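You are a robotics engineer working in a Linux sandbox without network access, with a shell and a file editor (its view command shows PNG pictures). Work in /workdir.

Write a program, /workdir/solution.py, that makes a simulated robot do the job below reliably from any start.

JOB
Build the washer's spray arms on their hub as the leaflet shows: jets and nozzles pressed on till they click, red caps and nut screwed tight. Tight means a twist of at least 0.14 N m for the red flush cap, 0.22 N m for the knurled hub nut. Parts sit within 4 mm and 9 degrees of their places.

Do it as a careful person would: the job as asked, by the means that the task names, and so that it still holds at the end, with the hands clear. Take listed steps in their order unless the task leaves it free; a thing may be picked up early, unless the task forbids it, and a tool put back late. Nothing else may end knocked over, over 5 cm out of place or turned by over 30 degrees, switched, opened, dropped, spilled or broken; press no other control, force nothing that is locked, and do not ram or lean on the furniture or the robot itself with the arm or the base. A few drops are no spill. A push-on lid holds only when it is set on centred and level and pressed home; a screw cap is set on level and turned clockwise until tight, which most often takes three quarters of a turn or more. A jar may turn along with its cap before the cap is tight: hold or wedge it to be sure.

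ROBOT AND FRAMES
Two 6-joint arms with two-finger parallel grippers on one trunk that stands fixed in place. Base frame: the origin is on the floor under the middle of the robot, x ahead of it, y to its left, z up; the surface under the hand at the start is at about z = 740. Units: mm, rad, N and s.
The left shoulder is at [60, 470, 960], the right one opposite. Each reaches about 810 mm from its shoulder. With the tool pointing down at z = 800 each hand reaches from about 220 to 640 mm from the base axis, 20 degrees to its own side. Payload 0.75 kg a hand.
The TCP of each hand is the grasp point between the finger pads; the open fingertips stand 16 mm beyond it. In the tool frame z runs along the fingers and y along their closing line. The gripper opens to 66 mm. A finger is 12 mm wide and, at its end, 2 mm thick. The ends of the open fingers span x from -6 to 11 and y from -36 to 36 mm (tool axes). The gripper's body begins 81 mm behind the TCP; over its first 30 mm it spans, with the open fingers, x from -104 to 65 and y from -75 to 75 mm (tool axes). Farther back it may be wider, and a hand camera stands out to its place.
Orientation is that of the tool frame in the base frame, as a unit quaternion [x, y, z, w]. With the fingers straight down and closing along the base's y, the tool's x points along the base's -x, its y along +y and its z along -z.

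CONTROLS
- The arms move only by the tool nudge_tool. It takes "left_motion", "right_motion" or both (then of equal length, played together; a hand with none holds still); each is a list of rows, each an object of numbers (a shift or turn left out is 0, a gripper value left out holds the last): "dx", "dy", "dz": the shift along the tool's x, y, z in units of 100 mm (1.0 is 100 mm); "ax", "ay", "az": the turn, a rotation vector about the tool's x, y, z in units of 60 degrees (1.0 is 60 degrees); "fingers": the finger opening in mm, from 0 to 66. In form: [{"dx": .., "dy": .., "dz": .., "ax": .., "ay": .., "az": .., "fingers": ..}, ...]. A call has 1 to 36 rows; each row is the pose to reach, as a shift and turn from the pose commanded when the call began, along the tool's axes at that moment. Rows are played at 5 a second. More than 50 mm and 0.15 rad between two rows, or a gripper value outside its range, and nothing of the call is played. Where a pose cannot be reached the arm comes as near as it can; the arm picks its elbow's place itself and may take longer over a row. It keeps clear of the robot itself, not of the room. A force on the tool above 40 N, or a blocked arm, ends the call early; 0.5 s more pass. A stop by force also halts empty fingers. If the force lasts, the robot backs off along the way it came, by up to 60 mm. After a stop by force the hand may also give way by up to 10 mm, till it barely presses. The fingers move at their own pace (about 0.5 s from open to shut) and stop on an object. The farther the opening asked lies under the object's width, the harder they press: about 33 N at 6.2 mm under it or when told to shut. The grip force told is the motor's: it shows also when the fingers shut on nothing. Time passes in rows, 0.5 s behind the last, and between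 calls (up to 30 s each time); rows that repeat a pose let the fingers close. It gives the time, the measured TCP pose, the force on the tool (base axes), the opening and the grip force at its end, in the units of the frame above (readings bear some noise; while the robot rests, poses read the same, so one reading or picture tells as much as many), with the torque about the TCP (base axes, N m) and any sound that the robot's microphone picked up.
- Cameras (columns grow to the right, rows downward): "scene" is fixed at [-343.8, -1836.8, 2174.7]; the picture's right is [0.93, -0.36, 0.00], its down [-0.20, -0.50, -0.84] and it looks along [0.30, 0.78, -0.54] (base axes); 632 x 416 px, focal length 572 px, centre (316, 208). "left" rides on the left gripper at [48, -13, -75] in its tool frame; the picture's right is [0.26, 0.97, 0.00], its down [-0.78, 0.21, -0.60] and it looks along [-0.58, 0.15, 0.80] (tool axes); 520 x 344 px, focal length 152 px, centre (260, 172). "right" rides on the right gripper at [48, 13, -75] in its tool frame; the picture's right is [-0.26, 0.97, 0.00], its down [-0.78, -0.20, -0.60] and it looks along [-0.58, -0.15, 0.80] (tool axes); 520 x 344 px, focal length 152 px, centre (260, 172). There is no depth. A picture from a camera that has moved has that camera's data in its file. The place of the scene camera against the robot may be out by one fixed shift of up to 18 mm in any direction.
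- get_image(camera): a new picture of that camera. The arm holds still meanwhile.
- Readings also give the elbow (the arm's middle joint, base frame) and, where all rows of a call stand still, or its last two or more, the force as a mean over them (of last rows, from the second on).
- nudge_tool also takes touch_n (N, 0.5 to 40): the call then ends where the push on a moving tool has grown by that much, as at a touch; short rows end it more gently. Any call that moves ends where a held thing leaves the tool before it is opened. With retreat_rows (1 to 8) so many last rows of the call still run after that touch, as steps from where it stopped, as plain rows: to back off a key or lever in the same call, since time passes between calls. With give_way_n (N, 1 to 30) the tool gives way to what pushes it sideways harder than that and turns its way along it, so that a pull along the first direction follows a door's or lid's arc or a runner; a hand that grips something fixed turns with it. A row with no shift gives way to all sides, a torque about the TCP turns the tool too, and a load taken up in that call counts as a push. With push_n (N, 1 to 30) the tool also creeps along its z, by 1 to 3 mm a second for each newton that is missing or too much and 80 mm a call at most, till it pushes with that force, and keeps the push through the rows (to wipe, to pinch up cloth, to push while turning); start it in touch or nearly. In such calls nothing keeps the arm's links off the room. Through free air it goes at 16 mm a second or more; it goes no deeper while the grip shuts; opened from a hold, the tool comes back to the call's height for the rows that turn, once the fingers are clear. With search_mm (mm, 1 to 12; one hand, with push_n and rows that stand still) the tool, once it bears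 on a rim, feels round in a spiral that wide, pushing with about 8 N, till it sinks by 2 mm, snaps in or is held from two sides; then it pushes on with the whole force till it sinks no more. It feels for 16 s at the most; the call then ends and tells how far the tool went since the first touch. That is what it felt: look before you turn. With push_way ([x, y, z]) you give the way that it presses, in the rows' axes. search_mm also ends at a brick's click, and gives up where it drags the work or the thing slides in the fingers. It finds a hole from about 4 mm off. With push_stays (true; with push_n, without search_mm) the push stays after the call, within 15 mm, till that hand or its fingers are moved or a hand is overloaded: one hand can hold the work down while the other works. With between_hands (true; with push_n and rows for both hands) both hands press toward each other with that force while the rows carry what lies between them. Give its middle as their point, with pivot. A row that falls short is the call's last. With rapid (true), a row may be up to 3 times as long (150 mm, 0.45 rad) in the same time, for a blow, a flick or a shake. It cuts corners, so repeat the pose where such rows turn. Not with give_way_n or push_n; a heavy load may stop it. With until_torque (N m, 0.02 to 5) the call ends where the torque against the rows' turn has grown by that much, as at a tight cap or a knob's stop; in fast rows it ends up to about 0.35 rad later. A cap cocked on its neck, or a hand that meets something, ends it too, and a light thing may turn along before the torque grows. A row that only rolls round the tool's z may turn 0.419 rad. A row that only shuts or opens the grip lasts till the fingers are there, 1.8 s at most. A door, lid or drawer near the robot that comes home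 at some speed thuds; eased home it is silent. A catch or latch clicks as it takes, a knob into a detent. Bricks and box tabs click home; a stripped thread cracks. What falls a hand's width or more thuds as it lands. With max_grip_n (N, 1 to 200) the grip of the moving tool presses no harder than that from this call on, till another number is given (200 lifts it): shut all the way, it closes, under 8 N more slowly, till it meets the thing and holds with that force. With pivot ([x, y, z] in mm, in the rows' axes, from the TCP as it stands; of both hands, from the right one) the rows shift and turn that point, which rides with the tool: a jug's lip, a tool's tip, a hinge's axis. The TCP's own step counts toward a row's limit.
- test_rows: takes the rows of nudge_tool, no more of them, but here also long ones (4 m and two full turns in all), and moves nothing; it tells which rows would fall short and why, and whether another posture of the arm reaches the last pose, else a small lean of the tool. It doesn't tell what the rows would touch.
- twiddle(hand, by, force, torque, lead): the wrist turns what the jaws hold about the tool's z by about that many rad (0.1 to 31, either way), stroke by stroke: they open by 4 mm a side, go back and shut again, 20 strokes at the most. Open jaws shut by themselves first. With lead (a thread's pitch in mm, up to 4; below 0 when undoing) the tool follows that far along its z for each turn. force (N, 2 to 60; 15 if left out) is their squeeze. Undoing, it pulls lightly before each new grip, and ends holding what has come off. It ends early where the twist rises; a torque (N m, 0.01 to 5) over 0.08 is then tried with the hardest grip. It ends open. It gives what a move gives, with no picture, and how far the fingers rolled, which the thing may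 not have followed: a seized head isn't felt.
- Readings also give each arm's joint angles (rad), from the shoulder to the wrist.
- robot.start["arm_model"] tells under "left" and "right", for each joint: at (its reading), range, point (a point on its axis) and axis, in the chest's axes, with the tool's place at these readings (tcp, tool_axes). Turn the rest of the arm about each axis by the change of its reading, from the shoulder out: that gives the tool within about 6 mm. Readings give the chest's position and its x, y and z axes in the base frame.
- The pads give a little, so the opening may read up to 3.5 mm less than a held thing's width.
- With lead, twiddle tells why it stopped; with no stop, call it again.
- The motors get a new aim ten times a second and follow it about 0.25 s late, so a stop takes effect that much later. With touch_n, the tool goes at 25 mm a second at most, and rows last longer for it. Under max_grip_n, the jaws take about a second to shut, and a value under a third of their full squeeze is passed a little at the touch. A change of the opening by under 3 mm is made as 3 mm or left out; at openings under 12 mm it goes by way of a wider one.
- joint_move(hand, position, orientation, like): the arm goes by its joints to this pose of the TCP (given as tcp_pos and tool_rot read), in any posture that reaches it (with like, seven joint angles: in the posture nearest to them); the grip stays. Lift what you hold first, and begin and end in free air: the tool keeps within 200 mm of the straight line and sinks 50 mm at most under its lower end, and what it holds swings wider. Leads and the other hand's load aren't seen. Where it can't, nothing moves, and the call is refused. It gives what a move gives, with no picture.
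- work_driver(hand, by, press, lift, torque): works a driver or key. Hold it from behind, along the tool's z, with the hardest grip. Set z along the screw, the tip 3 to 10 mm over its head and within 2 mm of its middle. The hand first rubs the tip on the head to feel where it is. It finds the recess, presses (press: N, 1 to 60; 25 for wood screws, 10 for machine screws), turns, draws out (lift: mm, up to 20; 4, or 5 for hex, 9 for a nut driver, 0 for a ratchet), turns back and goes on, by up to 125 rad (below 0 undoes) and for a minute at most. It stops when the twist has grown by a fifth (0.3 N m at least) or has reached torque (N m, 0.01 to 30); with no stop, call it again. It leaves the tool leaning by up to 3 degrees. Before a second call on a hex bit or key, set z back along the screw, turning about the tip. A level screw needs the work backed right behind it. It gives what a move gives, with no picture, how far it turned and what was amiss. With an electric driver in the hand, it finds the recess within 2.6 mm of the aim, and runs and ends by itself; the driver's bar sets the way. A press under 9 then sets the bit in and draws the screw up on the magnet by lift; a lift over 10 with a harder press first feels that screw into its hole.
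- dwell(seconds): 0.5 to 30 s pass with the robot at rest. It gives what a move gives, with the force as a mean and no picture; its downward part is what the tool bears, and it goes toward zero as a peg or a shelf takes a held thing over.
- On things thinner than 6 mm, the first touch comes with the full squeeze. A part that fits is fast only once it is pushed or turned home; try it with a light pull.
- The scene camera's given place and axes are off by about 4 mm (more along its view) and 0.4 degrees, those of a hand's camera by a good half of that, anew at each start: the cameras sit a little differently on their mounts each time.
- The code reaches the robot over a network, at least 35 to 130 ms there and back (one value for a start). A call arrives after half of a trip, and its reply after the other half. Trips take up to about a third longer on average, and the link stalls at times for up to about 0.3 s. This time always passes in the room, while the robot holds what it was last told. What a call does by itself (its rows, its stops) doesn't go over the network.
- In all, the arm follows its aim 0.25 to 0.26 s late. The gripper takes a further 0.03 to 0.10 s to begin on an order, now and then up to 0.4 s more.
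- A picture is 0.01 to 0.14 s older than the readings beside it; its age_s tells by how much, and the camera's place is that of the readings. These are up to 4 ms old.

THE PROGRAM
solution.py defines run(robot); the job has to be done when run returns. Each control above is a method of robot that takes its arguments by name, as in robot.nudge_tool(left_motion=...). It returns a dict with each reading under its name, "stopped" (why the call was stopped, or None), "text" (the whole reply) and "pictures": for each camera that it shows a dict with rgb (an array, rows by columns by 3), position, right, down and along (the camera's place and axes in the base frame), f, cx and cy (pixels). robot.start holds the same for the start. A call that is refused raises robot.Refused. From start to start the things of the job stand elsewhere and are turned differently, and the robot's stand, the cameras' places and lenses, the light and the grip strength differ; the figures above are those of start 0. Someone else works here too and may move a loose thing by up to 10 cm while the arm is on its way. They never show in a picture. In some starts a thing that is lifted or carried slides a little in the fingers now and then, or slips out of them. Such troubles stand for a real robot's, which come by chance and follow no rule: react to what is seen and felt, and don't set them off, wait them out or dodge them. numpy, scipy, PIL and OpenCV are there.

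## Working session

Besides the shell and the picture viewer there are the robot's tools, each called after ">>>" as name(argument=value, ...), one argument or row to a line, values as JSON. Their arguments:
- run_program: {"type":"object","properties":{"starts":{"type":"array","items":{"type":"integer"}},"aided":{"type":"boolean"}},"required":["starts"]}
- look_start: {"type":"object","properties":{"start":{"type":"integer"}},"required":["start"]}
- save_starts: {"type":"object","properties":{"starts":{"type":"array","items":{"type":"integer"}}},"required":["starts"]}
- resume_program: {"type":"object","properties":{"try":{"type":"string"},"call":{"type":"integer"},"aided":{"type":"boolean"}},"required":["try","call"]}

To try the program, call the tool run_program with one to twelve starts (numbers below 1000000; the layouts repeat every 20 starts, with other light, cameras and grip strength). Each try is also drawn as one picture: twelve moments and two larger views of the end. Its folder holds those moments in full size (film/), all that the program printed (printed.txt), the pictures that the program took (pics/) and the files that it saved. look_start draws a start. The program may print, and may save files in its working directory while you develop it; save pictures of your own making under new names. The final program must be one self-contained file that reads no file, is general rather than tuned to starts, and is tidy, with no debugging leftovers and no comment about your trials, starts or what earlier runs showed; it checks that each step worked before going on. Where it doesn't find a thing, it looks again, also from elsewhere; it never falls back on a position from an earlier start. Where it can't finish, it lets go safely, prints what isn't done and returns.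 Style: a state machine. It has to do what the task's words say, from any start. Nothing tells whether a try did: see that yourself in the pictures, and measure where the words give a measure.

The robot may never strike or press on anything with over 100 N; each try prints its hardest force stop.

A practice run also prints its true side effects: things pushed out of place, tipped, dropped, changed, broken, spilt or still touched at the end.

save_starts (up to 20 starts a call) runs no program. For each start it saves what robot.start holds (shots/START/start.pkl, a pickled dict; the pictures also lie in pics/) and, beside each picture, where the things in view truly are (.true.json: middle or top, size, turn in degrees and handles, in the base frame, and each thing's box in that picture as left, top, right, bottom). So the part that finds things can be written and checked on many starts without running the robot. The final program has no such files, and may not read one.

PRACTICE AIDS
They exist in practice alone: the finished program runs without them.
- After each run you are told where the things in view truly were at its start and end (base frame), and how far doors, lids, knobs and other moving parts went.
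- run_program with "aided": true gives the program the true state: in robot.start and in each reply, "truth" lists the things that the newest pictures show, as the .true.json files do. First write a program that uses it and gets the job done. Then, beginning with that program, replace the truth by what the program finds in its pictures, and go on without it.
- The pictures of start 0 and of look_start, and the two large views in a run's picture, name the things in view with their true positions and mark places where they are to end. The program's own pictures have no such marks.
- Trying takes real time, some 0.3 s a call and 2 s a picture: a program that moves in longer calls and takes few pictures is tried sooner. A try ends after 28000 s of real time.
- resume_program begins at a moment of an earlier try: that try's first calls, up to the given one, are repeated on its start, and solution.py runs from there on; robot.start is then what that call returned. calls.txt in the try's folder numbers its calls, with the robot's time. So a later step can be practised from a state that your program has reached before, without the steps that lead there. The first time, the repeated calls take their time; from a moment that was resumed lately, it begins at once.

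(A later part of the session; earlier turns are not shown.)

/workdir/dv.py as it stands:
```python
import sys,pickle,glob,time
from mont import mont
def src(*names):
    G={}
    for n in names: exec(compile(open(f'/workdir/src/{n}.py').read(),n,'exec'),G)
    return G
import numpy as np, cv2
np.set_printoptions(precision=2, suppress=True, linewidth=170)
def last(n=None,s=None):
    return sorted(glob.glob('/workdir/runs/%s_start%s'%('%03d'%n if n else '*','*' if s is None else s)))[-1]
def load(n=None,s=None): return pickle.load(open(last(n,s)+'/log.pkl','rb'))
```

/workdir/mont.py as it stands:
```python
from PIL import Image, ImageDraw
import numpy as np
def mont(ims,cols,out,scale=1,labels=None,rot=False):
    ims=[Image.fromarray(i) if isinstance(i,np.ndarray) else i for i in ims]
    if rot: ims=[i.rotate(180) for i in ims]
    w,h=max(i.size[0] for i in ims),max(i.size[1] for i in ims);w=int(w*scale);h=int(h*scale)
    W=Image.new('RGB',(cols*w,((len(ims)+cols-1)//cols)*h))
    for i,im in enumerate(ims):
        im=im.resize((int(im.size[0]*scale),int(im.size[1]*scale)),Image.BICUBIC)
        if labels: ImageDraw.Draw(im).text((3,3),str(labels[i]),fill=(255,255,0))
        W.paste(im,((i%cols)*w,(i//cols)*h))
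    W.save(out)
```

```bash
cd /workdir; python3 tr.py 27 0 | tail -12 | cut -c1-200; python3 tr.py 27 0 -d | awk '/start_thread/{f=1} f' | cut -c1-170 | head -90
```

```text
197 363s >press  l seat 4
210 379s >fetch  l seat 5 blue jet [696.5 468.4 740.0] cost 1.9 left tilt 24 pick -0 place [473.8 6.0 803.0] -48
221 396s >line_up  l seat 5
225 403s >press  l seat 5
240 423s >fetch  l seat 6 red cap [605.5 433.7 740.0] cost 1.4 left tilt 0 pick -4 place [472.9 253.0 803.0] 2
251 441s >line_up  l seat 6
255 446s >start_thread  l seat 6
262 457s >tighten  l seat 6
345 623s !bear_down Setback('the left hand was stopped: stopped in row 7 (left hand): the held thing left the tool; the commanded pose is now the ')
345 623s !tighten Setback('the left hand was stopped: stopped in row 7 (left hand): the held thing left the tool; the commanded pose is now the ')
345 623s >recover  l seat 6
345 623s >finish  l seat 6
255 446s >start_thread  l seat 6
   256 drive l at [468.6 253.7 814.6] miss [0.4 0.9 -0.7] [0.0 0.2 0.2] F [2 0 3] T [0.00 0.10 -0.01] op 26.7  
   257 drive l at [469.9 253.5 805.7] miss [1.7 0.7 1.4] [0.0 0.1 0.2] F [2 0 3] T [0.01 0.07 -0.03] op 26.7  
   258 drive l at [470.2 255.0 802.0] miss [0.3 1.5 -2.7] [0.2 0.2 0.3] F [-1 1 6] T [-0.26 0.01 0.00] op 26.8 push 6 
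   259 drive l at [471.4 255.4 800.9] miss [1.5 1.8 -0.2] [0.1 -0.1 0.4] F [8 -3 1] T [-0.08 0.03 0.13] op 26.7 push 6 
   260 drive l at [471.3 255.3 801.2] miss [-0.1 -0.1 0.3] [-0.1 0.0 -0.1] F [-3 1 -1] T [0.14 -0.18 0.05] op 26.7  
   262 drive l at [471.4 255.3 828.9] miss [-0.0 -0.0 0.0] [-0.2 -0.2 -0.3] F [1 -1 -4] T [0.00 -0.07 0.03] op 42.7  
262 457s >tighten  l seat 6
   263 drive l at [472.4 255.4 872.5] miss [1.7 -0.3 0.4] [-0.1 -0.2 0.1] F [2 -0 -3] T [0.03 0.03 -0.07] op 42.7  
   265 drive l at [474.6 254.2 823.6] miss [0.7 0.2 0.2] [-0.1 -0.2 0.3] F [1 -0 2] T [0.02 0.07 0.02] op 42.7  
   267 drive l at [471.9 253.5 798.5] miss [0.3 2.2 -4.3] [0.4 0.5 0.4] F [-6 5 3] T [-0.24 -0.30 0.05] op 26.8 push 5 
   268 drive l at [472.1 254.5 797.7] miss [0.5 3.0 0.3] [0.1 0.3 0.2] F [-1 1 0] T [0.05 -0.13 0.06] op 26.7 push 5 
   269 drive l at [472.5 255.5 797.5] miss [0.7 4.1 0.7] [0.1 0.2 0.9] F [2 1 2] T [-0.22 -0.04 0.11] op 26.7 push 5 
   270 drive l at [472.8 256.7 795.6] miss [1.1 5.2 -0.9] [0.3 0.3 0.8] F [-2 3 9] T [-0.09 -0.04 0.13] op 26.7 push 5 
   271 drive l at [473.9 257.0 795.9] miss [2.1 5.4 1.3] [0.2 -0.0 0.5] F [6 -1 3] T [0.09 0.04 0.07] op 26.7 push 5 
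   272 drive l at [474.5 257.1 795.8] miss [2.8 5.6 0.9] [0.3 0.1 0.6] F [6 0 3] T [0.15 0.02 0.07] op 26.7 push 5 
   273 drive l at [472.6 255.6 795.3] miss [-1.8 -1.5 -0.5] [0.1 0.2 -0.2] F [-3 1 -1] T [-0.08 -0.01 -0.03] op 42.7  
   275 drive l at [473.3 251.8 804.6] miss [1.6 0.6 1.2] [-0.1 0.2 -0.0] F [7 -4 -3] T [0.01 0.02 -0.11] op 42.7  
   277 drive l at [470.5 253.2 803.2] miss [-1.3 1.9 -0.3] [0.1 0.1 -0.0] F [-3 2 -0] T [0.11 -0.01 0.08] op 26.6 push 5 
   278 drive l at [472.8 254.7 798.7] miss [1.1 3.3 -3.5] [0.4 0.1 0.1] F [-1 2 3] T [-0.09 0.01 0.05] op 26.6 push 5 
   279 drive l at [470.6 255.3 797.7] miss [-1.1 3.8 -0.0] [0.1 0.3 0.4] F [5 -1 0] T [-0.01 -0.16 0.07] op 26.5 push 5 
   280 drive l at [473.5 256.0 796.2] miss [1.8 4.5 -0.5] [0.2 0.3 0.9] F [-5 5 7] T [-0.18 0.01 0.11] op 26.4 push 5 
   281 drive l at [472.7 255.9 796.3] miss [1.0 4.4 1.1] [0.2 0.1 0.4] F [7 -1 3] T [0.04 0.05 0.06] op 26.4 push 5 
   282 drive l at [472.4 256.1 796.2] miss [0.6 4.6 0.9] [0.2 -0.0 0.2] F [5 -1 2] T [0.07 -0.24 0.05] op 26.3 push 5 
   283 drive l at [471.3 256.0 796.3] miss [-1.0 -0.1 0.1] [0.1 0.2 -0.2] F [2 0 -1] T [-0.02 0.08 -0.04] op 42.3  
   285 drive l at [470.8 252.1 803.2] miss [-0.9 0.8 0.3] [0.2 0.2 0.3] F [7 -4 -2] T [-0.07 0.02 0.00] op 42.3  
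   287 drive l at [470.7 253.2 797.6] miss [-0.9 1.8 -4.6] [0.3 0.4 0.8] F [-6 4 3] T [-0.29 -0.10 0.13] op 26.1 push 5 
   288 drive l at [471.2 254.2 796.5] miss [-0.5 2.7 -0.2] [0.1 0.2 0.3] F [-1 1 1] T [0.23 0.02 0.11] op 26.1 push 5 
   289 drive l at [472.5 255.6 795.3] miss [0.8 4.2 -0.2] [0.2 0.2 0.8] F [-5 5 9] T [-0.20 0.10 0.15] op 26.1 push 5 
   290 drive l at [472.7 257.2 793.6] miss [1.1 5.7 -0.7] [0.4 0.3 0.1] F [0 3 12] T [0.03 -0.05 0.05] op 26.1 push 5 
   291 drive l at [473.3 257.3 794.3] miss [1.5 5.9 1.7] [0.1 -0.1 0.3] F [6 -0 4] T [0.22 0.07 0.08] op 26.1 push 5 
   292 drive l at [473.8 257.6 794.5] miss [2.0 6.1 1.2] [0.2 -0.1 0.7] F [7 -1 3] T [0.08 0.07 0.11] op 26.1 push 5 
   293 drive l at [471.9 255.4 794.3] miss [-1.9 -2.2 -0.2] [0.1 0.0 -0.4] F [-2 1 -1] T [-0.03 -0.02 0.00] op 43.1  
   295 drive l at [471.2 251.0 802.6] miss [-0.5 -0.2 -0.3] [0.0 0.2 -0.2] F [6 -4 -2] T [0.06 0.03 -0.11] op 43.1  
   297 drive l at [469.7 252.8 800.0] miss [-2.0 1.4 -1.4] [0.1 0.3 -0.0] F [-1 -0 0] T [0.31 0.02 0.05] op 26.0 push 5 
   298 drive l at [471.6 254.3 796.1] miss [-0.0 2.8 -2.9] [0.2 0.4 0.7] F [-4 3 4] T [-0.26 0.17 0.11] op 26.1 push 5 
   299 drive l at [470.9 255.4 794.7] miss [-0.8 3.8 -0.4] [0.4 0.3 0.2] F [5 -1 1] T [0.28 -0.09 0.07] op 26.0 push 5 
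   300 drive l at [471.5 256.3 794.3] miss [-0.2 4.8 0.6] [0.4 0.2 0.4] F [4 -1 2] T [0.22 -0.09 0.06] op 26.1 push 5 
   301 drive l at [473.8 257.2 792.8] miss [2.1 5.6 -0.6] [0.4 0.2 0.3] F [2 2 11] T [0.07 0.00 0.08] op 26.0 push 5 
   302 drive l at [473.7 257.0 793.6] miss [1.9 5.5 1.8] [0.4 -0.1 0.3] F [6 0 4] T [0.15 0.10 0.06] op 26.0 push 5 
   303 drive l at [471.9 255.3 793.4] miss [-1.7 -1.7 -0.2] [-0.0 0.2 -0.3] F [1 -0 0] T [-0.01 0.06 -0.03] op 43.0  
   305 drive l at [471.2 252.4 802.9] miss [-0.5 1.1 0.0] [0.2 0.3 0.2] F [8 -4 -3] T [0.00 0.07 -0.06] op 43.0  
   307 drive l at [470.2 253.1 801.7] miss [-1.5 1.7 -0.1] [0.1 0.3 -0.1] F [-2 1 -0] T [0.24 -0.09 0.05] op 26.1 push 5 
   308 drive l at [472.4 254.4 797.4] miss [0.8 3.1 -3.4] [0.1 0.4 0.6] F [-2 2 4] T [-0.25 0.10 0.10] op 26.1 push 5 
   309 drive l at [470.7 255.6 795.6] miss [-1.0 4.0 -0.8] [0.4 0.3 0.2] F [6 -1 1] T [0.18 -0.07 0.05] op 26.0 push 5 
   310 drive l at [471.4 256.5 795.0] miss [-0.3 5.0 0.4] [0.5 0.1 0.4] F [5 -0 3] T [0.18 0.03 0.08] op 26.0 push 5 
   311 drive l at [473.4 257.2 793.7] miss [1.7 5.7 -0.4] [0.5 0.1 0.1] F [3 2 12] T [0.00 0.05 0.04] op 26.0 push 5 
   312 drive l at [472.9 256.8 794.6] miss [1.1 5.4 1.9] [0.2 -0.1 0.6] F [7 -1 3] T [0.24 0.01 0.06] op 26.0 push 5 
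   313 drive l at [469.9 254.5 793.8] miss [-2.9 -2.3 -0.8] [0.0 0.3 -0.5] F [0 -0 -1] T [-0.06 -0.03 0.00] op 43.0  
   315 drive l at [471.0 251.9 802.8] miss [-0.7 0.6 -0.1] [0.2 0.2 0.1] F [8 -5 -2] T [-0.01 0.07 -0.03] op 43.0  
   317 drive l at [470.3 253.4 801.1] miss [-1.4 2.0 -0.3] [0.2 0.2 0.2] F [-4 1 -0] T [0.16 0.02 0.13] op 26.2 push 5 
   318 drive l at [471.8 254.4 796.7] miss [0.2 3.0 -3.5] [0.2 0.4 0.8] F [-5 3 3] T [-0.22 0.06 0.14] op 26.2 push 5 
   319 drive l at [471.0 255.3 795.2] miss [-0.7 3.8 -0.5] [0.3 0.3 0.2] F [6 -2 1] T [0.26 0.00 0.03] op 26.2 push 5 
   320 drive l at [471.6 256.1 794.7] miss [-0.2 4.5 0.5] [0.3 0.1 0.3] F [7 -1 3] T [0.21 0.04 0.09] op 26.2 push 5 
   321 drive l at [472.8 256.5 793.5] miss [1.1 5.0 -0.3] [0.4 0.2 0.4] F [3 2 11] T [0.02 0.05 0.08] op 26.2 push 5 
   322 drive l at [473.2 256.5 794.2] miss [1.4 5.0 1.7] [0.3 -0.1 0.3] F [6 -1 3] T [0.16 -0.08 0.11] op 26.2 push 5 
   323 drive l at [472.2 256.3 794.1] miss [-1.0 -0.2 -0.1] [0.1 0.1 -0.3] F [1 1 0] T [-0.06 0.08 0.00] op 43.2  
   325 drive l at [470.9 251.9 803.2] miss [-0.8 0.7 0.3] [0.2 0.2 0.1] F [7 -4 -3] T [-0.02 0.05 -0.05] op 43.2  
   327 drive l at [471.2 253.9 797.7] miss [-0.4 2.5 -4.3] [0.1 0.4 0.4] F [-6 4 3] T [-0.33 -0.09 0.11] op 26.2 push 5 
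   328 drive l at [471.4 254.2 796.3] miss [-0.3 2.7 -0.4] [0.1 0.2 0.1] F [0 0 0] T [0.30 0.00 0.05] op 26.2 push 5 
   329 drive l at [472.7 255.2 795.3] miss [1.0 3.7 -0.1] [0.2 0.3 0.6] F [-6 5 8] T [-0.18 0.01 0.08] op 26.2 push 5 
   330 drive l at [473.0 256.1 794.0] miss [1.3 4.6 -0.3] [0.3 0.3 0.9] F [3 0 11] T [-0.09 0.16 0.10] op 26.2 push 5 
   331 drive l at [473.1 256.1 794.7] miss [1.3 4.7 1.7] [0.2 -0.1 0.3] F [5 -1 3] T [0.19 -0.08 0.07] op 26.2 push 5 
   332 drive l at [473.8 256.3 795.0] miss [2.1 4.9 1.3] [-0.0 -0.0 1.4] F [6 -1 2] T [-0.01 -0.04 0.35] op 26.2 push 5 
   333 drive l at [471.7 254.4 794.2] miss [-2.1 -1.9 -0.8] [0.2 0.0 -0.6] F [-0 0 -2] T [-0.05 -0.04 -0.03] op 43.2  
   335 drive l at [470.5 251.5 803.5] miss [-1.1 0.3 0.5] [-0.0 0.4 -0.3] F [6 -4 -3] T [0.08 0.03 -0.09] op 43.2  
   337 drive l at [472.1 253.0 797.9] miss [0.5 1.8 -4.4] [-0.0 0.5 0.9] F [-3 1 2] T [-0.06 0.03 0.23] op 26.5 push 5 
   338 drive l at [472.2 253.1 797.9] miss [0.1 0.1 0.0] [0.0 0.0 -0.3] F [0 -0 -1] T [-0.04 -0.03 -0.03] op 42.5  
   340 drive l at [470.9 252.7 802.8] miss [-0.8 1.5 -0.1] [0.0 0.2 -0.2] F [7 -3 -1] T [0.03 -0.03 -0.11] op 42.5  
   342 drive l at [471.5 253.1 797.5] miss [-0.1 1.8 -4.5] [-0.1 0.6 0.8] F [-3 1 2] T [-0.03 0.04 0.22] op 26.5 push 5 
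   343 drive l at [471.9 254.1 796.8] miss [0.2 2.7 0.3] [-0.1 0.2 0.4] F [1 -0 2] T [0.20 0.17 0.19] op 26.1 push 5 
   344 drive l at [471.4 259.3 795.5] miss [-0.2 7.7 -0.4] [0.5 0.8 0.8] F [-7 7 12] T [0.05 0.00 0.20] op 23.1 push 5 
   345 drive l at [469.5 271.5 794.6] miss [0.0 0.0 0.0] [0.0 0.0 0.0] F [-8 11 17] T [-0.03 -0.17 0.00] op 0.0 push 5 
345 623s !bear_down Setback('the left hand was stopped: stopped in row 7 (left hand): the held thing left the tool; the commanded pose is now the ')
345 623s !tighten Setback('the left hand was stopped: stopped in row 7 (left hand): the held thing left the tool; the commanded pose is now the ')
345 623s >recover  l seat 6
345 623s >finish  l seat 6
   346 drive l at [468.8 271.3 797.0] miss [-0.7 -0.2 2.4] [0.0 0.0 -0.1] F [-2 1 -1] T [-0.05 -0.03 -0.02] op 0.0  
   348 drive l at [473.8 271.0 830.5] miss [4.0 -0.4 8.0] [-0.5 -1.2 -0.0] F [0 0 -4] T [-0.01 -0.06 -0.03] op 42.3  
   349 drive l at [300.2 519.4 1000.8] miss [0.2 -0.6 0.8] [-0.7 -1.6 0.2] F [5 0 2] T [-0.06 -0.06 -0.12] op 42.3  
```

```bash
cd /workdir; ls runs; grep -n "twiddle" -r runs/*/solution.py | cut -c1-220 | head -20; cat dv.py
```

```text
002_start1
003_start0
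004_start0
005_start0
006_start0
006_start15
006_start9
007_start0
008_start0
009_start0
010_start0
011_start0
012_start0
013_start0
014_start0
015_start0
016_start0
017_start0
018_start0
019_start0
020_start0
021_start0
021_start1
021_start2
021_start3
021_start4
021_start5
021_start6
021_start7
021_start8
021_start9
022_start0
022_start1
022_start3
022_start5
023_start0
024_start0
025_start0
026_start0
027_start0
027_start1
027_start3
027_start5
runs/014_start0/solution.py:273:    rep=robot.twiddle(hand='left',by=9,force=25,torque=0.25,lead=1.5); L.read(rep); print(rep['text'][:300],'...',rep['text'][-500:]); L.guess(); L.goal=L.pose()
import sys,pickle,glob,time
from mont import mont
def src(*names):
    G={}
    for n in names: exec(compile(open(f'/workdir/src/{n}.py').read(),n,'exec'),G)
    return G
import numpy as np, cv2
np.set_printoptions(precision=2, suppress=True, linewidth=170)
def last(n=None,s=None):
    return sorted(glob.glob('/workdir/runs/%s_start%s'%('%03d'%n if n else '*','*' if s is None else s)))[-1]
def load(n=None,s=None): return pickle.load(open(last(n,s)+'/log.pkl','rb'))
```

```bash
cd /workdir; sed -n 255,290p runs/014_start0/solution.py | cut -c1-260; cat runs/014_start0/printed.txt | cut -c1-700 | tail -20; ls runs/027_start0/film
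```

```text
HUB=np.array([470.,100.])
def main(robot):
    L=Hand(robot,'left'); L.sync(); L.tilt=0
    c=np.array([462,253.]); mid=L.azimuth(c); half=rad(45)
    p,R=grasp_pose(c,804,mid+half,0,4); p[:2]=c
    L.b=R.T@(np.r_[c,804]-p)
    L.travel(p+UP*25,R,z=880,f=44,hold=1); L.settle(); L.line(p,step=5,hold=1); L.settle(); L.fingers(0,4)
    for k,F in enumerate((8,8,8,12,12)):
        z=base_of(L)[2]
        if k:
            L.follow([L.pose()],learn=False); L.fingers(40,2); z=804; ys=np.linspace(mid-half,mid+half,9)[1:]
            L.follow([hold_pose(L,[*c,z],y) for y in ys],hold=1); L.settle(1.2,2); L.fingers(0,3)
        out=[]
        for part in np.split(np.linspace(mid+half,mid-half,13)[1:],3):
            rep=L.follow([hold_pose(L,[*c,min(z,base_of(L)[2])],y) for y in part],force=[np.array([0,0,-F])]*4,hold=1,learn=False,tag='turn')
            out.append('%.2f/%.0f'%(L.T@L.pose()[1][:,2],1e3*(L.cmd[5]-L.q[5])))
        b=base_of(L); t=truth(L.pic('c%d'%k),'cap',c); print(k,out,b,L.F,L.open,t); c=np.array(t[0][:2])
    L.follow([L.pose()],learn=False)
    rep=robot.twiddle(hand='left',by=9,force=25,torque=0.25,lead=1.5); L.read(rep); print(rep['text'][:300],'...',rep['text'][-500:]); L.guess(); L.goal=L.pose()
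    L.line(L.goal[0]+UP*40,step=20); print(truth(L.pic('cap_on'),'cap',c))
left_force: [-9.3, 1.1, 0.8]
left_mean force: [-10.17, 0.58, 1.24]
left_wrist_torque: [0.07, -0.07, 0.06]
left_opening: 0.0
left_finger_force: 26.2
left_joint angles: [0.077, 0.906, 0.0, 1.054, -0.009, 1. ...  [299.4, -358.5, 1049.2]
right_tool_rot: [0.007, 1.0, -0.02, -0.007]
right_force: [-0.8, -0.7, 0.7]
right_mean force: [0.09, -0.32, -0.09]
right_wrist_torque: [0.0, -0.01, -0.04]
right_opening: 66.0
right_finger_force: 0.0
right_joint angles: [0.459, -0.291, 0.0, 1.916, -0.03, 1.55, 0.473]
right_elbow: [34.0, -482.9, 1264.0]
chest position: [0.2, 0.1, 960.0]
chest axes: [[1.0, 0.0, 0.0], [0.0, 1.0, 0.0], [0.0, 0.0, 1.0]]
fingers rolled: 0.0
strokes: 0
stopped: the jaws are shut, and hold nothing
([604.0, 432.0, 748.0], -29.0, 0)
00_0s.png
01_25s.png
02_53s.png
03_90s.png
04_119s.png
05_156s.png
06_205s.png
07_263s.png
08_328s.png
09_431s.png
10_532s.png
11_632s.png
```

```bash
cd /workdir; for r in 015 016 017 018 019 020; do echo == $r; tail -25 runs/${r}_start0/printed.txt | cut -c1-200; done | head -150
```

```text
== 015
cw1 yaw -29.2 T 0.02 lag -3 [476.78 253.3  804.03] 26.6 ([478.0, 252.0, 813.0], -52.0, 1)
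cw2 yaw -30.3 T -0.14 lag -3 [475.83 253.37 803.36] 26.5 ([477.0, 253.0, 812.0], -52.0, 0)
cw3 yaw -31.4 T -0.17 lag -13 [476.59 253.66 803.26] 26.5 ([478.0, 253.0, 812.0], -52.0, 0)
cw4 yaw -33.3 T -0.13 lag -5 [475.19 253.83 803.15] 26.3 ([477.0, 253.0, 812.0], -52.0, 0)
cw5 yaw -34.8 T -0.20 lag -6 [475.   253.92 803.34] 26.2 ([477.0, 253.0, 812.0], -52.0, 0)
cw6 yaw -36.1 T -0.16 lag -6 [475.17 254.06 803.35] 26.1 ([477.0, 253.0, 812.0], -52.0, 0)
cw7 yaw -37.3 T -0.30 lag -13 [476.3  254.46 803.64] 26.1 ([478.0, 253.0, 813.0], -52.0, 1)
cw8 yaw -38.8 T -0.35 lag -15 [476.93 254.86 802.95] 26.1 ([479.0, 253.0, 812.0], -53.0, 0)
b yaw 17.7 T -0.07 lag -1 [476.86 252.49 803.77] 26.4 ([477.0, 253.0, 812.0], -52.0, 0)
STOP  stopped in row 3 (left hand): the torque grew by the amount asked; the commanded pose is now the measured one
T0.15 yaw 16.6 T 0.17 lag 0 [478.96 252.69 803.65] 26.4 ([479.0, 253.0, 812.0], -53.0, 0)
b yaw 17.3 T -0.09 lag -1 [476.13 252.79 802.64] 26.5 ([476.0, 253.0, 811.0], -51.0, 0)
STOP  stopped in row 16 (left hand): the torque grew by the amount asked; the commanded pose is now the measured one
T0.25 yaw -11.0 T 0.13 lag 0 [476.98 253.25 803.37] 26.2 ([480.0, 253.0, 812.0], -53.0, 0)
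b yaw 17.0 T -0.00 lag -8 [473.37 252.91 803.82] 26.6 ([474.0, 253.0, 812.0], -51.0, 0)
T0.35 yaw -19.8 T -0.42 lag -17 [476.53 253.97 804.56] 26.6 ([481.0, 252.0, 812.0], -54.0, 0)
c yaw -72.6 T -0.02 lag -6 [468.42 252.83 802.3 ] 26.7 ([468.0, 253.0, 811.0], -48.0, 0)
ccw1 yaw -71.2 T 0.18 lag 5 [464.43 252.76 802.43] 26.7 ([464.0, 253.0, 811.0], -47.0, 1)
ccw2 yaw -68.6 T 0.18 lag 2 [466.93 252.28 802.47] 26.4 ([466.0, 253.0, 811.0], -48.0, 0)
ccw3 yaw -65.3 T 0.19 lag 1 [466.34 252.81 802.67] 26.3 ([466.0, 253.0, 811.0], -48.0, 0)
ccw4 yaw -61.4 T 0.33 lag 7 [466.11 252.57 802.97] 26.2 ([466.0, 253.0, 811.0], -46.0, 0)
ccw5 yaw -56.4 T 0.34 lag 4 [466.18 252.42 802.99] 26.2 ([466.0, 253.0, 811.0], -41.0, 0)
ccw6 yaw -50.6 T 0.32 lag 2 [466.17 252.6  803.18] 26.2 ([466.0, 253.0, 812.0], -35.0, 0)
ccw7 yaw -43.9 T 0.19 lag -2 [466.84 252.68 803.29] 26.2 ([466.0, 253.0, 812.0], -29.0, 0)
ccw8 yaw -37.0 T 0.19 lag 4 [467.58 252.45 803.28] 26.2 ([467.0, 253.0, 812.0], -22.0, 0)
== 016
30 [587.15 118.29 827.42] [-3.8  3.8  4.4] 14.4
([592.0, 115.0, 841.0], -128.0, 77)
  SOUND fingers {'heard': 'thud'}
([323.0, 143.0, 748.0], 46.0, 0)
picked [ 1.17  0.77 -0.48] [ 0.48 -0.08  0.25] 14.8 33.3
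[379.12 104.76] ([381.0, 105.0, 879.0], 49.0, 1) [380.23 103.97 871.09]
858 [379.8  105.02 858.65] [ 2.  -0.6  3.9]
853 [378.02 104.19 853.4 ] [ 0.9 -1.2  2.4]
849 [378.25 104.54 850.19] [0.7 0.  4.1]
846 [378.3  104.51 848.31] [-0.5  1.6  5.5]
5 [378.31 105.53 846.55] [0.6 1.2 9.9] 14.7
10 [375.14 109.71 840.71] [ 1.   3.6 12. ] 14.6
14 [366.83 117.59 832.25] [0.8 0.3 6.3] 14.6
18 [353.6  133.76 814.3 ] [ 0.9 -0.4  2.3] 14.5
22 [334.92 153.61 791.57] [ 1.1 -1.5  1.1] 14.5
26 [314.75 177.71 768.76] [ 2.3 -0.5  2.7] 14.5
30 [293.97 206.43 745.77] [-0.3 -1.4  1. ] 14.5
([296.0, 203.0, 759.0], 35.0, 107)
([289.0, 199.0, 748.0], 59.0, 128)
picked [-0.77 -0.9  -0.22] [ 0.03  0.33 -0.14] 38.8 33.5
868 [470.53  99.45 868.61] [ 1.3 -1.   2.6]
858 [470.05  99.94 858.64] [ 0.5 -0.4  2.6]
848 [469.98 100.43 848.89] [ 1.6 -0.9  2.6]
847 [470.1  100.06 847.79] [-5.6  4.7  1. ]
([470.0, 100.0, 774.0], 35.0, 0)
== 017
0 [1.2, -0.83, -2.61] [-0.21 -0.25 -0.04] [ 0.17 -4.81  0.25  0.34 12.32  2.51] [-0.65  0.09  0.06]
4 [-0.96, 0.52, 2.09] [-0.2  -0.32 -0.04] [ 1.33  6.35  5.38  2.96 27.28  3.98] [-0.47  0.13  0.05]
8 [-3.25, 3.25, 7.98] [-0.25 -0.38  0.01] [ 1.24 18.07 10.62  1.98 40.56  5.06] [-0.25  0.12  0.05]
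12 [-4.46, 3.85, 13.15] [-0.28 -0.43 -0.05] [ 1.06 33.17 14.54  0.7  47.1   6.97] [-0.12  0.19  0.14]
0 [1.96, -1.08, 0.68] [ 0.36  0.23 -0.12] [ 0.67  2.31 -1.78  1.68 -3.56  2.34] [-0.64  0.12  0.16]
[ 0.   -0.55 -0.31 -0.   -0.2  -0.  ]
17.9
0 [0.68, 0.32, -0.16] [ 0.06  0.45 -0.05] [ 0.17  0.2  -0.61  1.05 -0.27  0.58] [0.03 0.09 0.06]
4 [0.34, -1.17, 3.14] [0.08 0.17 0.41] [ 0.48  7.83  4.62  5.09 19.38  2.36] [0.22 0.21 0.06]
8 [-2.36, 2.84, 8.88] [ 0.32 -0.5   0.05] [ 1.17 16.22  8.47 10.12 37.55  6.66] [ 0.42  0.41 -0.05]
12 [-5.31, 3.44, 14.04] [ 0.38 -0.57  0.25] [ 2.3  27.18 10.33 16.24 51.13  8.07] [ 0.64  0.37 -0.04]
8 [-4.87, 3.99, 10.48] [ 0.07 -0.23 -0.03] [ 1.97 19.73  5.26 11.11 31.29  5.68] [ 0.46  0.35 -0.05]
4 [-1.8, 2.44, 4.6] [ 0.12  0.04 -0.17] [ 1.23 11.64  1.37  4.94 12.77  2.78] [0.25 0.27 0.05]
0 [-0.17, 0.26, 0.23] [ 0.08  0.36 -0.03] [ 0.95  3.11 -2.93  0.49 -5.22  0.02] [0.15 0.27 0.06]
-4 [3.08, -0.4, -4.68] [ 0.05  0.56 -0.16] [ -0.28  -5.61  -8.23  -3.15 -21.74  -2.59] [-0.44  0.14  0.05]
-8 [5.55, -3.46, -11.28] [-0.13  0.79 -0.05] [ -0.67 -15.65 -12.61  -5.08 -36.52  -4.75] [-0.65  0.15  0.06]
-12 [7.7, -5.7, -17.28] [-0.17  0.8  -0.24] [ -1.38 -25.4  -15.24 -10.74 -52.69  -6.96] [-0.77  0.09  0.07]
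-8 [7.02, -4.27, -12.43] [-0.12  0.51  0.11] [ -0.95 -17.39 -11.27  -4.88 -33.36  -4.01] [-0.67  0.17  0.07]
-4 [3.87, -0.61, -8.22] [-0.24 -0.09 -0.24] [ -0.64 -10.55  -5.73   0.35 -12.97  -1.21] [-0.47  0.16 -0.03]
0 [2.7, -1.61, 0.01] [ 0.11 -0.35  0.11] [-0.09 -2.46 -1.3   5.14  5.45  1.27] [-0.26  0.27 -0.13]
4 [-1.28, 3.99, 4.42] [ 0.25 -0.18 -0.32] [ 0.15  5.29  4.16  8.87 24.43  5.38] [-0.06  0.28 -0.15]
8 [-3.05, 2.99, 8.58] [ 0.25 -0.59  0.04] [ 0.4  13.45  8.56 13.78 43.32  7.85] [ 0.03  0.29 -0.13]
12 [-5.68, 4.29, 14.09] [ 0.29 -0.64  0.22] [ 2.15 27.2  10.72 15.3  51.03 11.67] [ 0.63  0.36 -0.04]
0 [-0.64, 1.15, 0.41] [-0.01  0.4  -0.11] [ 0.71  3.02 -2.27 -0.46 -5.41  3.73] [0.14 0.17 0.07]
[ 0.   -0.52 -0.25 -0.09 -0.18 -0.01]
== 018
3 [380.22  98.33 845.15] [-0.6  0.6  4.9] 14.7
3 [380.64  97.9  844.69] [-2.6 -0.4  6.1] 14.7
3 [380.64  97.92 844.49] [-2.8  2.1  6.9] 14.6
3 [380.83  97.45 844.37] [-3.2  1.1  6.6] 14.7
7 [380.81  98.36 843.58] [-1.1 -0.2  6.5] 14.7
11 [380.09  98.71 840.45] [ 0.1 -4.7  8.5] 14.6
  SOUND press {'heard': 'snap'}
15 [379.75  99.52 834.92] [-1.5 -4.2  9. ] 14.5
([379.0, 100.0, 844.0], 57.0, 6) ([470.0, 100.0, 842.0], -180.0, 7)
([380.0, 100.0, 853.0], 57.0, 0) ([470.0, 100.0, 841.0], 180.0, 0)
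picked [ 0.4  -0.77  0.62] [-0.17 -0.08  0.19] 14.7 32.6
([470.0, 100.0, 841.0], 180.0, 0) [520. 100.] ([520.0, 100.0, 876.0], 171.0, 0) [520.04 100.26 869.18]
856 [519.38  99.74 855.72] [ 0.5 -0.4  2.2]
850 [519.51  98.49 852.47] [ 1.8 -0.6  3.5]
846 [519.95  98.27 851.98] [0.4 0.6 5.4]
3 [520.9   99.82 851.47] [1.2 0.9 3.3] 14.7
3 [520.9   99.91 851.37] [0.3 0.8 4.6] 14.7
3 [520.99  99.92 850.98] [-1.2  1.5  5.8] 14.7
3 [520.98  99.83 850.68] [-0.6 -0.5  5.2] 14.7
7 [520.89 100.51 850.15] [-2.5  1.   6.2] 14.7
11 [520.71 100.58 848.45] [ 2.7 -1.6 10.1] 14.7
  SOUND press {'heard': 'snap'}
15 [520.8  100.92 843.59] [ 3.9 -2.8 11.8] 14.7
([521.0, 100.0, 851.0], 172.0, 0) ([470.0, 100.0, 842.0], -180.0, 5)
([520.0, 100.0, 854.0], 172.0, 3) ([470.0, 100.0, 841.0], 180.0, 0)
== 019
picked [ 1.18  0.   -0.48] [ 0.14  0.31 -0.38] 34.6 32.8
([468.0, 99.0, 879.0], 162.0, 0) [467.93  99.23 871.18]
870 [471.27 100.32 870.87] [2.9 3.  0. ]
866 [470.49  99.31 868.91] [-2.1 -1.8  0.6]
862 [470.52  99.67 866.51] [-7.3 -8.1  0.7]
858 [470.5  100.51 861.89] [-0.8 -0.8  1.1]
855 [470.6  100.61 861.79] [-2.5 -4.2  4. ]
([470.0, 100.0, 870.0], 161.0, 0)
0 0.09/-0.03/16 0.09/0.05/-2 0.17/0.07/-1 [470.61 100.62 861.67] 2.3 34.4 ([470.0, 100.0, 870.0], 104.0, 0)
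1 0.10/-0.03/8 0.11/0.04/3 0.16/-0.07/-1 [470.06 100.24 860.48] 7.4 34.5 ([470.0, 100.0, 869.0], 45.0, 0)
2 0.07/-0.03/24 0.12/0.02/10 0.15/-0.01/8 [470.69 100.55 860.28] 6.5 34.6 ([470.0, 100.0, 869.0], -13.0, 0)
3 0.10/0.02/12 0.13/-0.04/-4 0.20/0.03/9 [470.33 100.37 860.75] 6.9 34.8 ([470.0, 100.0, 869.0], -71.0, 0)
4 0.10/-0.02/12 0.09/0.06/8 0.17/0.00/5 [470.2  100.43 860.06] 7.9 35.0 ([470.0, 100.0, 869.0], -128.0, 0)
5 0.07/0.09/14 0.10/0.04/4 0.15/0.08/1 [469.86 100.19 860.21] 5.9 35.1 ([470.0, 100.0, 869.0], 176.0, 0)
6 0.07/0.06/8 0.07/0.10/8 0.19/0.07/3 [469.89 100.3  859.96] 7.5 35.0 ([470.0, 100.0, 868.0], 121.0, 0)
7 0.04/0.07/4 0.09/0.12/0 0.12/0.16/0 [470.44 100.53 858.74] 6.2 34.3 ([470.0, 100.0, 868.0], 69.0, 0)
8 0.09/0.01/13 0.09/0.05/-0 0.17/0.10/7 [470.03 100.22 859.04] 6.3 34.2 ([470.0, 100.0, 868.0], 12.0, 0)
9 0.04/-0.05/8 0.06/0.02/10 0.14/-0.05/2 [470.37 100.37 860.16] 7.2 34.5 ([470.0, 100.0, 868.0], -45.0, 0)
10 0.06/-0.03/11 0.09/0.02/9 0.15/0.04/4 [470.18 100.32 858.88] 6.4 34.6 ([470.0, 100.0, 868.0], -104.0, 0)
11 0.11/0.01/10 0.09/0.01/2 0.15/0.01/4 [470.33 100.35 859.02] 7.3 34.5 ([470.0, 100.0, 867.0], -165.0, 0)
12 0.15/-0.06/15 0.09/0.10/-1 0.18/0.01/3 [470.21 100.46 857.73] 6.4 34.7 ([470.0, 100.0, 867.0], 138.0, 0)
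13 0.08/0.10/13 0.14/0.04/14 0.17/0.06/10 [470.07 100.3  857.92] 7.0 34.9 ([470.0, 100.0, 867.0], 80.0, 0)
14 0.10/-0.04/8 0.10/0.03/10 0.16/0.04/10 [470.5  100.56 857.87] 6.3 35.1 ([470.0, 100.0, 867.0], 23.0, 0)
15 0.12/-0.02/9 0.05/0.09/9 0.13/0.07/-1 [470.66 100.39 858.2 ] 5.7 35.1 ([470.0, 100.0, 867.0], -33.0, 0)
([470.0, 100.0, 867.0], -33.0, 0)
== 020
15 0.10/-0.00/-2 [469.98 100.35 855.64] 5.6 35.1 ([470.0, 100.0, 863.0], 141.0, 0) 61.0
16 0.16/-0.02/3 [469.81 100.36 853.64] 5.8 35.0 ([470.0, 100.0, 863.0], 80.0, 0) 61.0
17 0.10/0.03/10 0.07/0.11/10 0.14/0.07/2 0.15/0.01/6 [470.52 100.75 854.27] 4.6 35.0 ([470.0, 100.0, 863.0], 20.0, 0) 60.0
18 0.11/0.05/8 0.05/0.07/2 0.16/0.04/4 0.16/-0.01/-3 [469.87 100.31 854.13] 4.3 35.0 ([470.0, 100.0, 863.0], -41.0, 0) 61.0
19 0.13/0.03/14 0.04/0.08/18 0.13/0.12/-2 0.11/0.06/3 [470.32 100.45 853.85] 5.0 34.7 ([470.0, 100.0, 863.0], -104.0, 0) 63.0
20 0.13/0.03/6 0.08/0.05/3 0.08/0.11/-4 0.17/-0.04/-2 [469.97 100.47 853.34] 5.0 34.5 ([470.0, 100.0, 862.0], -167.0, 0) 63.0
21 0.10/0.13/7 0.09/0.08/1 0.45/-0.18/8 0.36/-0.22/5 [470.62 100.39 852.59] 4.8 35.1 ([470.0, 100.0, 862.0], 141.0, 0) 52.0
22 0.15/-0.04/10 0.18/-0.02/10 0.29/-0.11/5 0.45/-0.30/6 [470.02 100.4  850.99] 5.1 34.5 ([470.0, 100.0, 862.0], 103.0, 0) 38.0
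23 0.28/-0.10/21 0.47/-0.26/16 0.26/-0.04/9 0.56/-0.29/9 [470.79 100.77 851.12] 3.7 34.3 ([470.0, 100.0, 862.0], 102.0, 0) 1.0
24 0.26/-0.13/15 0.25/-0.11/15 0.28/-0.06/13 0.21/-0.03/6 [468.52  99.76 850.8 ] 5.0 34.3 ([470.0, 100.0, 862.0], 97.0, 0) 5.0
([470.0, 100.0, 862.0], 97.0, 0)
```

View /workdir/runs/027_start0/film.png

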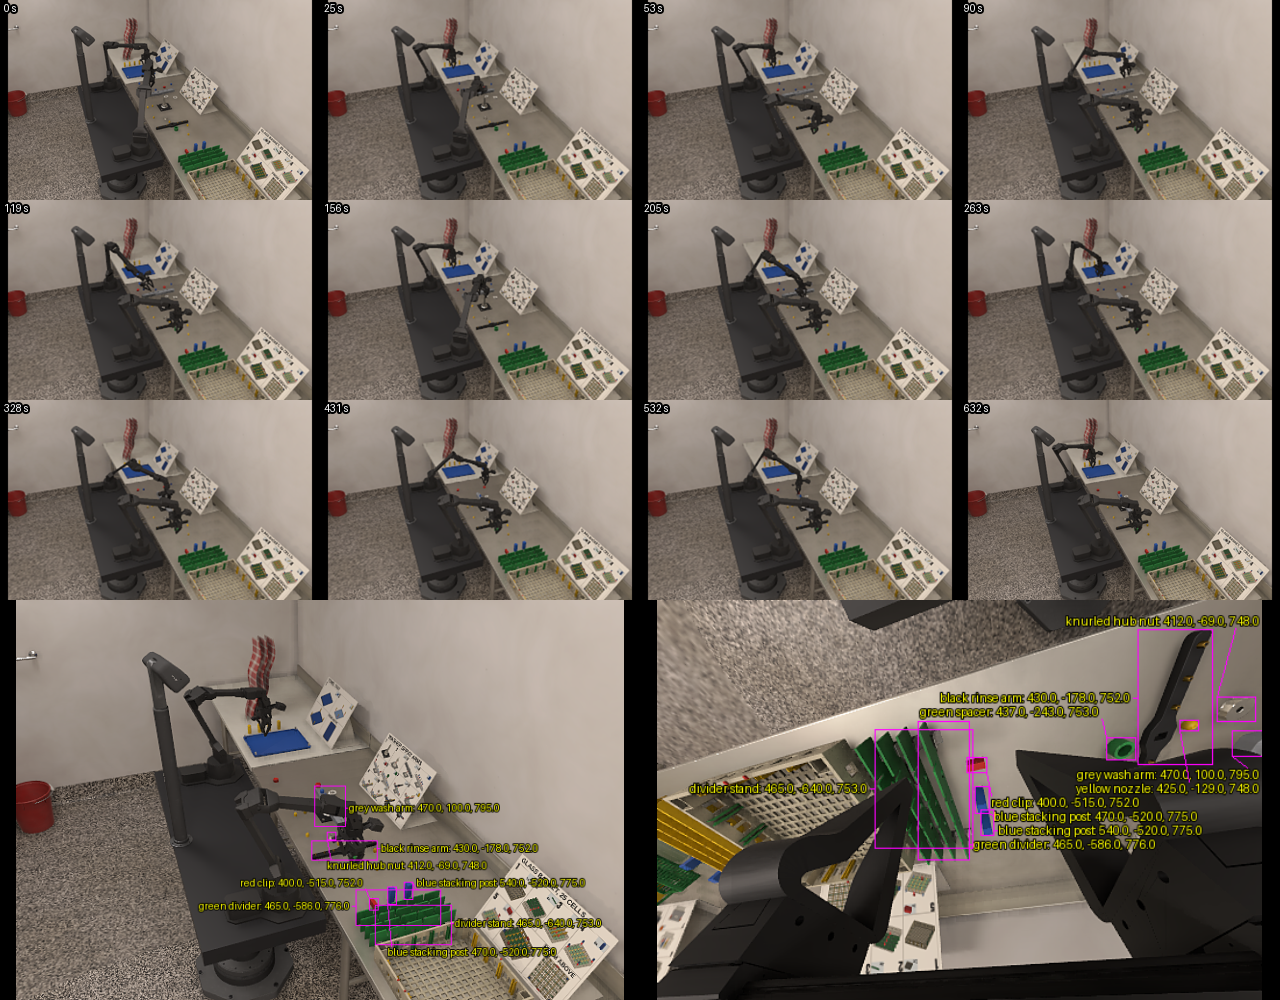

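```bash
cd /workdir; ls start0/pics shots | head -20; python3 -c "
import json;d=json.load(open([__import__('glob').glob('shots/0/pics/*scene*.true.json')][0][0]))
print(type(d)); 
for t in (d if isinstance(d,list) else d.get('things',d)): print(str(t)[:260])
" | head -30
```

```text
shots:
0
1
10
11
12
13
14
15
16
17
18
19
2
3
4
5
6
7
8
<class 'dict'>
{'name': 'grey wash arm', 'centre': [501.0, 338.0, 756.0], 'size': [344.0, 52.0, 33.0], 'yaw': 1.0, 'tilt': 0, 'foot_top_z': [740.0, 773.0], 'box': [292, 183, 346, 202]}
{'name': 'black rinse arm', 'centre': [430.0, -178.0, 752.0], 'size': [292.0, 42.0, 24.0], 'yaw': 0.0, 'tilt': 0, 'foot_top_z': [740.0, 764.0], 'box': [307, 250, 375, 270]}
{'name': 'green spacer', 'centre': [437.0, -243.0, 753.0], 'size': [34.0, 34.0, 26.0], 'yaw': -52.0, 'tilt': 0, 'foot_top_z': [740.0, 766.0], 'box': [345, 263, 354, 273]}
{'name': 'white thrust ring', 'centre': [555.0, 261.0, 744.0], 'size': [40.0, 40.0, 9.0], 'yaw': 20.0, 'tilt': 0, 'foot_top_z': [740.0, 749.0], 'box': [326, 198, 333, 204]}
{'name': 'white thrust ring', 'centre': [629.0, 213.0, 744.0], 'size': [40.0, 40.0, 9.0], 'yaw': 131.0, 'tilt': 0, 'foot_top_z': [740.0, 749.0], 'box': [343, 200, 352, 206]}
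{'name': 'blue jet', 'centre': [385.0, 593.0, 749.0], 'size': [19.0, 19.0, 18.0], 'yaw': 18.0, 'tilt': 0, 'foot_top_z': [740.0, 758.0]}
{'name': 'blue jet', 'centre': [502.0, 415.0, 749.0], 'size': [19.0, 19.0, 18.0], 'yaw': 17.0, 'tilt': 0, 'foot_top_z': [740.0, 758.0]}
{'name': 'blue jet', 'centre': [695.0, 466.0, 749.0], 'size': [19.0, 19.0, 18.0], 'yaw': -66.0, 'tilt': 0, 'foot_top_z': [740.0, 758.0]}
{'name': 'blue jet', 'centre': [390.0, 462.0, 749.0], 'size': [19.0, 19.0, 18.0], 'yaw': -26.0, 'tilt': 0, 'foot_top_z': [740.0, 758.0]}
{'name': 'red flush cap', 'centre': [331.0, 469.0, 748.0], 'size': [28.0, 28.0, 16.0], 'yaw': -65.0, 'tilt': 0, 'foot_top_z': [740.0, 756.0]}
{'name': 'red flush cap', 'centre': [604.0, 432.0, 748.0], 'size': [28.0, 28.0, 16.0], 'yaw': -29.0, 'tilt': 0, 'foot_top_z': [740.0, 756.0]}
{'name': 'yellow nozzle', 'centre': [425.0, -129.0, 748.0], 'size': [16.0, 16.0, 17.0], 'yaw': 18.0, 'tilt': 0, 'foot_top_z': [740.0, 757.0]}
{'name': 'yellow nozzle', 'centre': [321.0, -24.0, 748.0], 'size': [16.0, 16.0, 17.0], 'yaw': 177.0, 'tilt': 0, 'foot_top_z': [740.0, 757.0]}
{'name': 'yellow nozzle', 'centre': [548.0, -225.0, 748.0], 'size': [16.0, 16.0, 17.0], 'yaw': -10.0, 'tilt': 0, 'foot_top_z': [740.0, 757.0]}
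{'name': 'yellow nozzle', 'centre': [323.0, 143.0, 748.0], 'size': [16.0, 16.0, 17.0], 'yaw': 46.0, 'tilt': 0, 'foot_top_z': [740.0, 757.0]}
{'name': 'yellow nozzle', 'centre': [372.0, 148.0, 748.0], 'size': [16.0, 16.0, 17.0], 'yaw': -154.0, 'tilt': 0, 'foot_top_z': [740.0, 757.0]}
```

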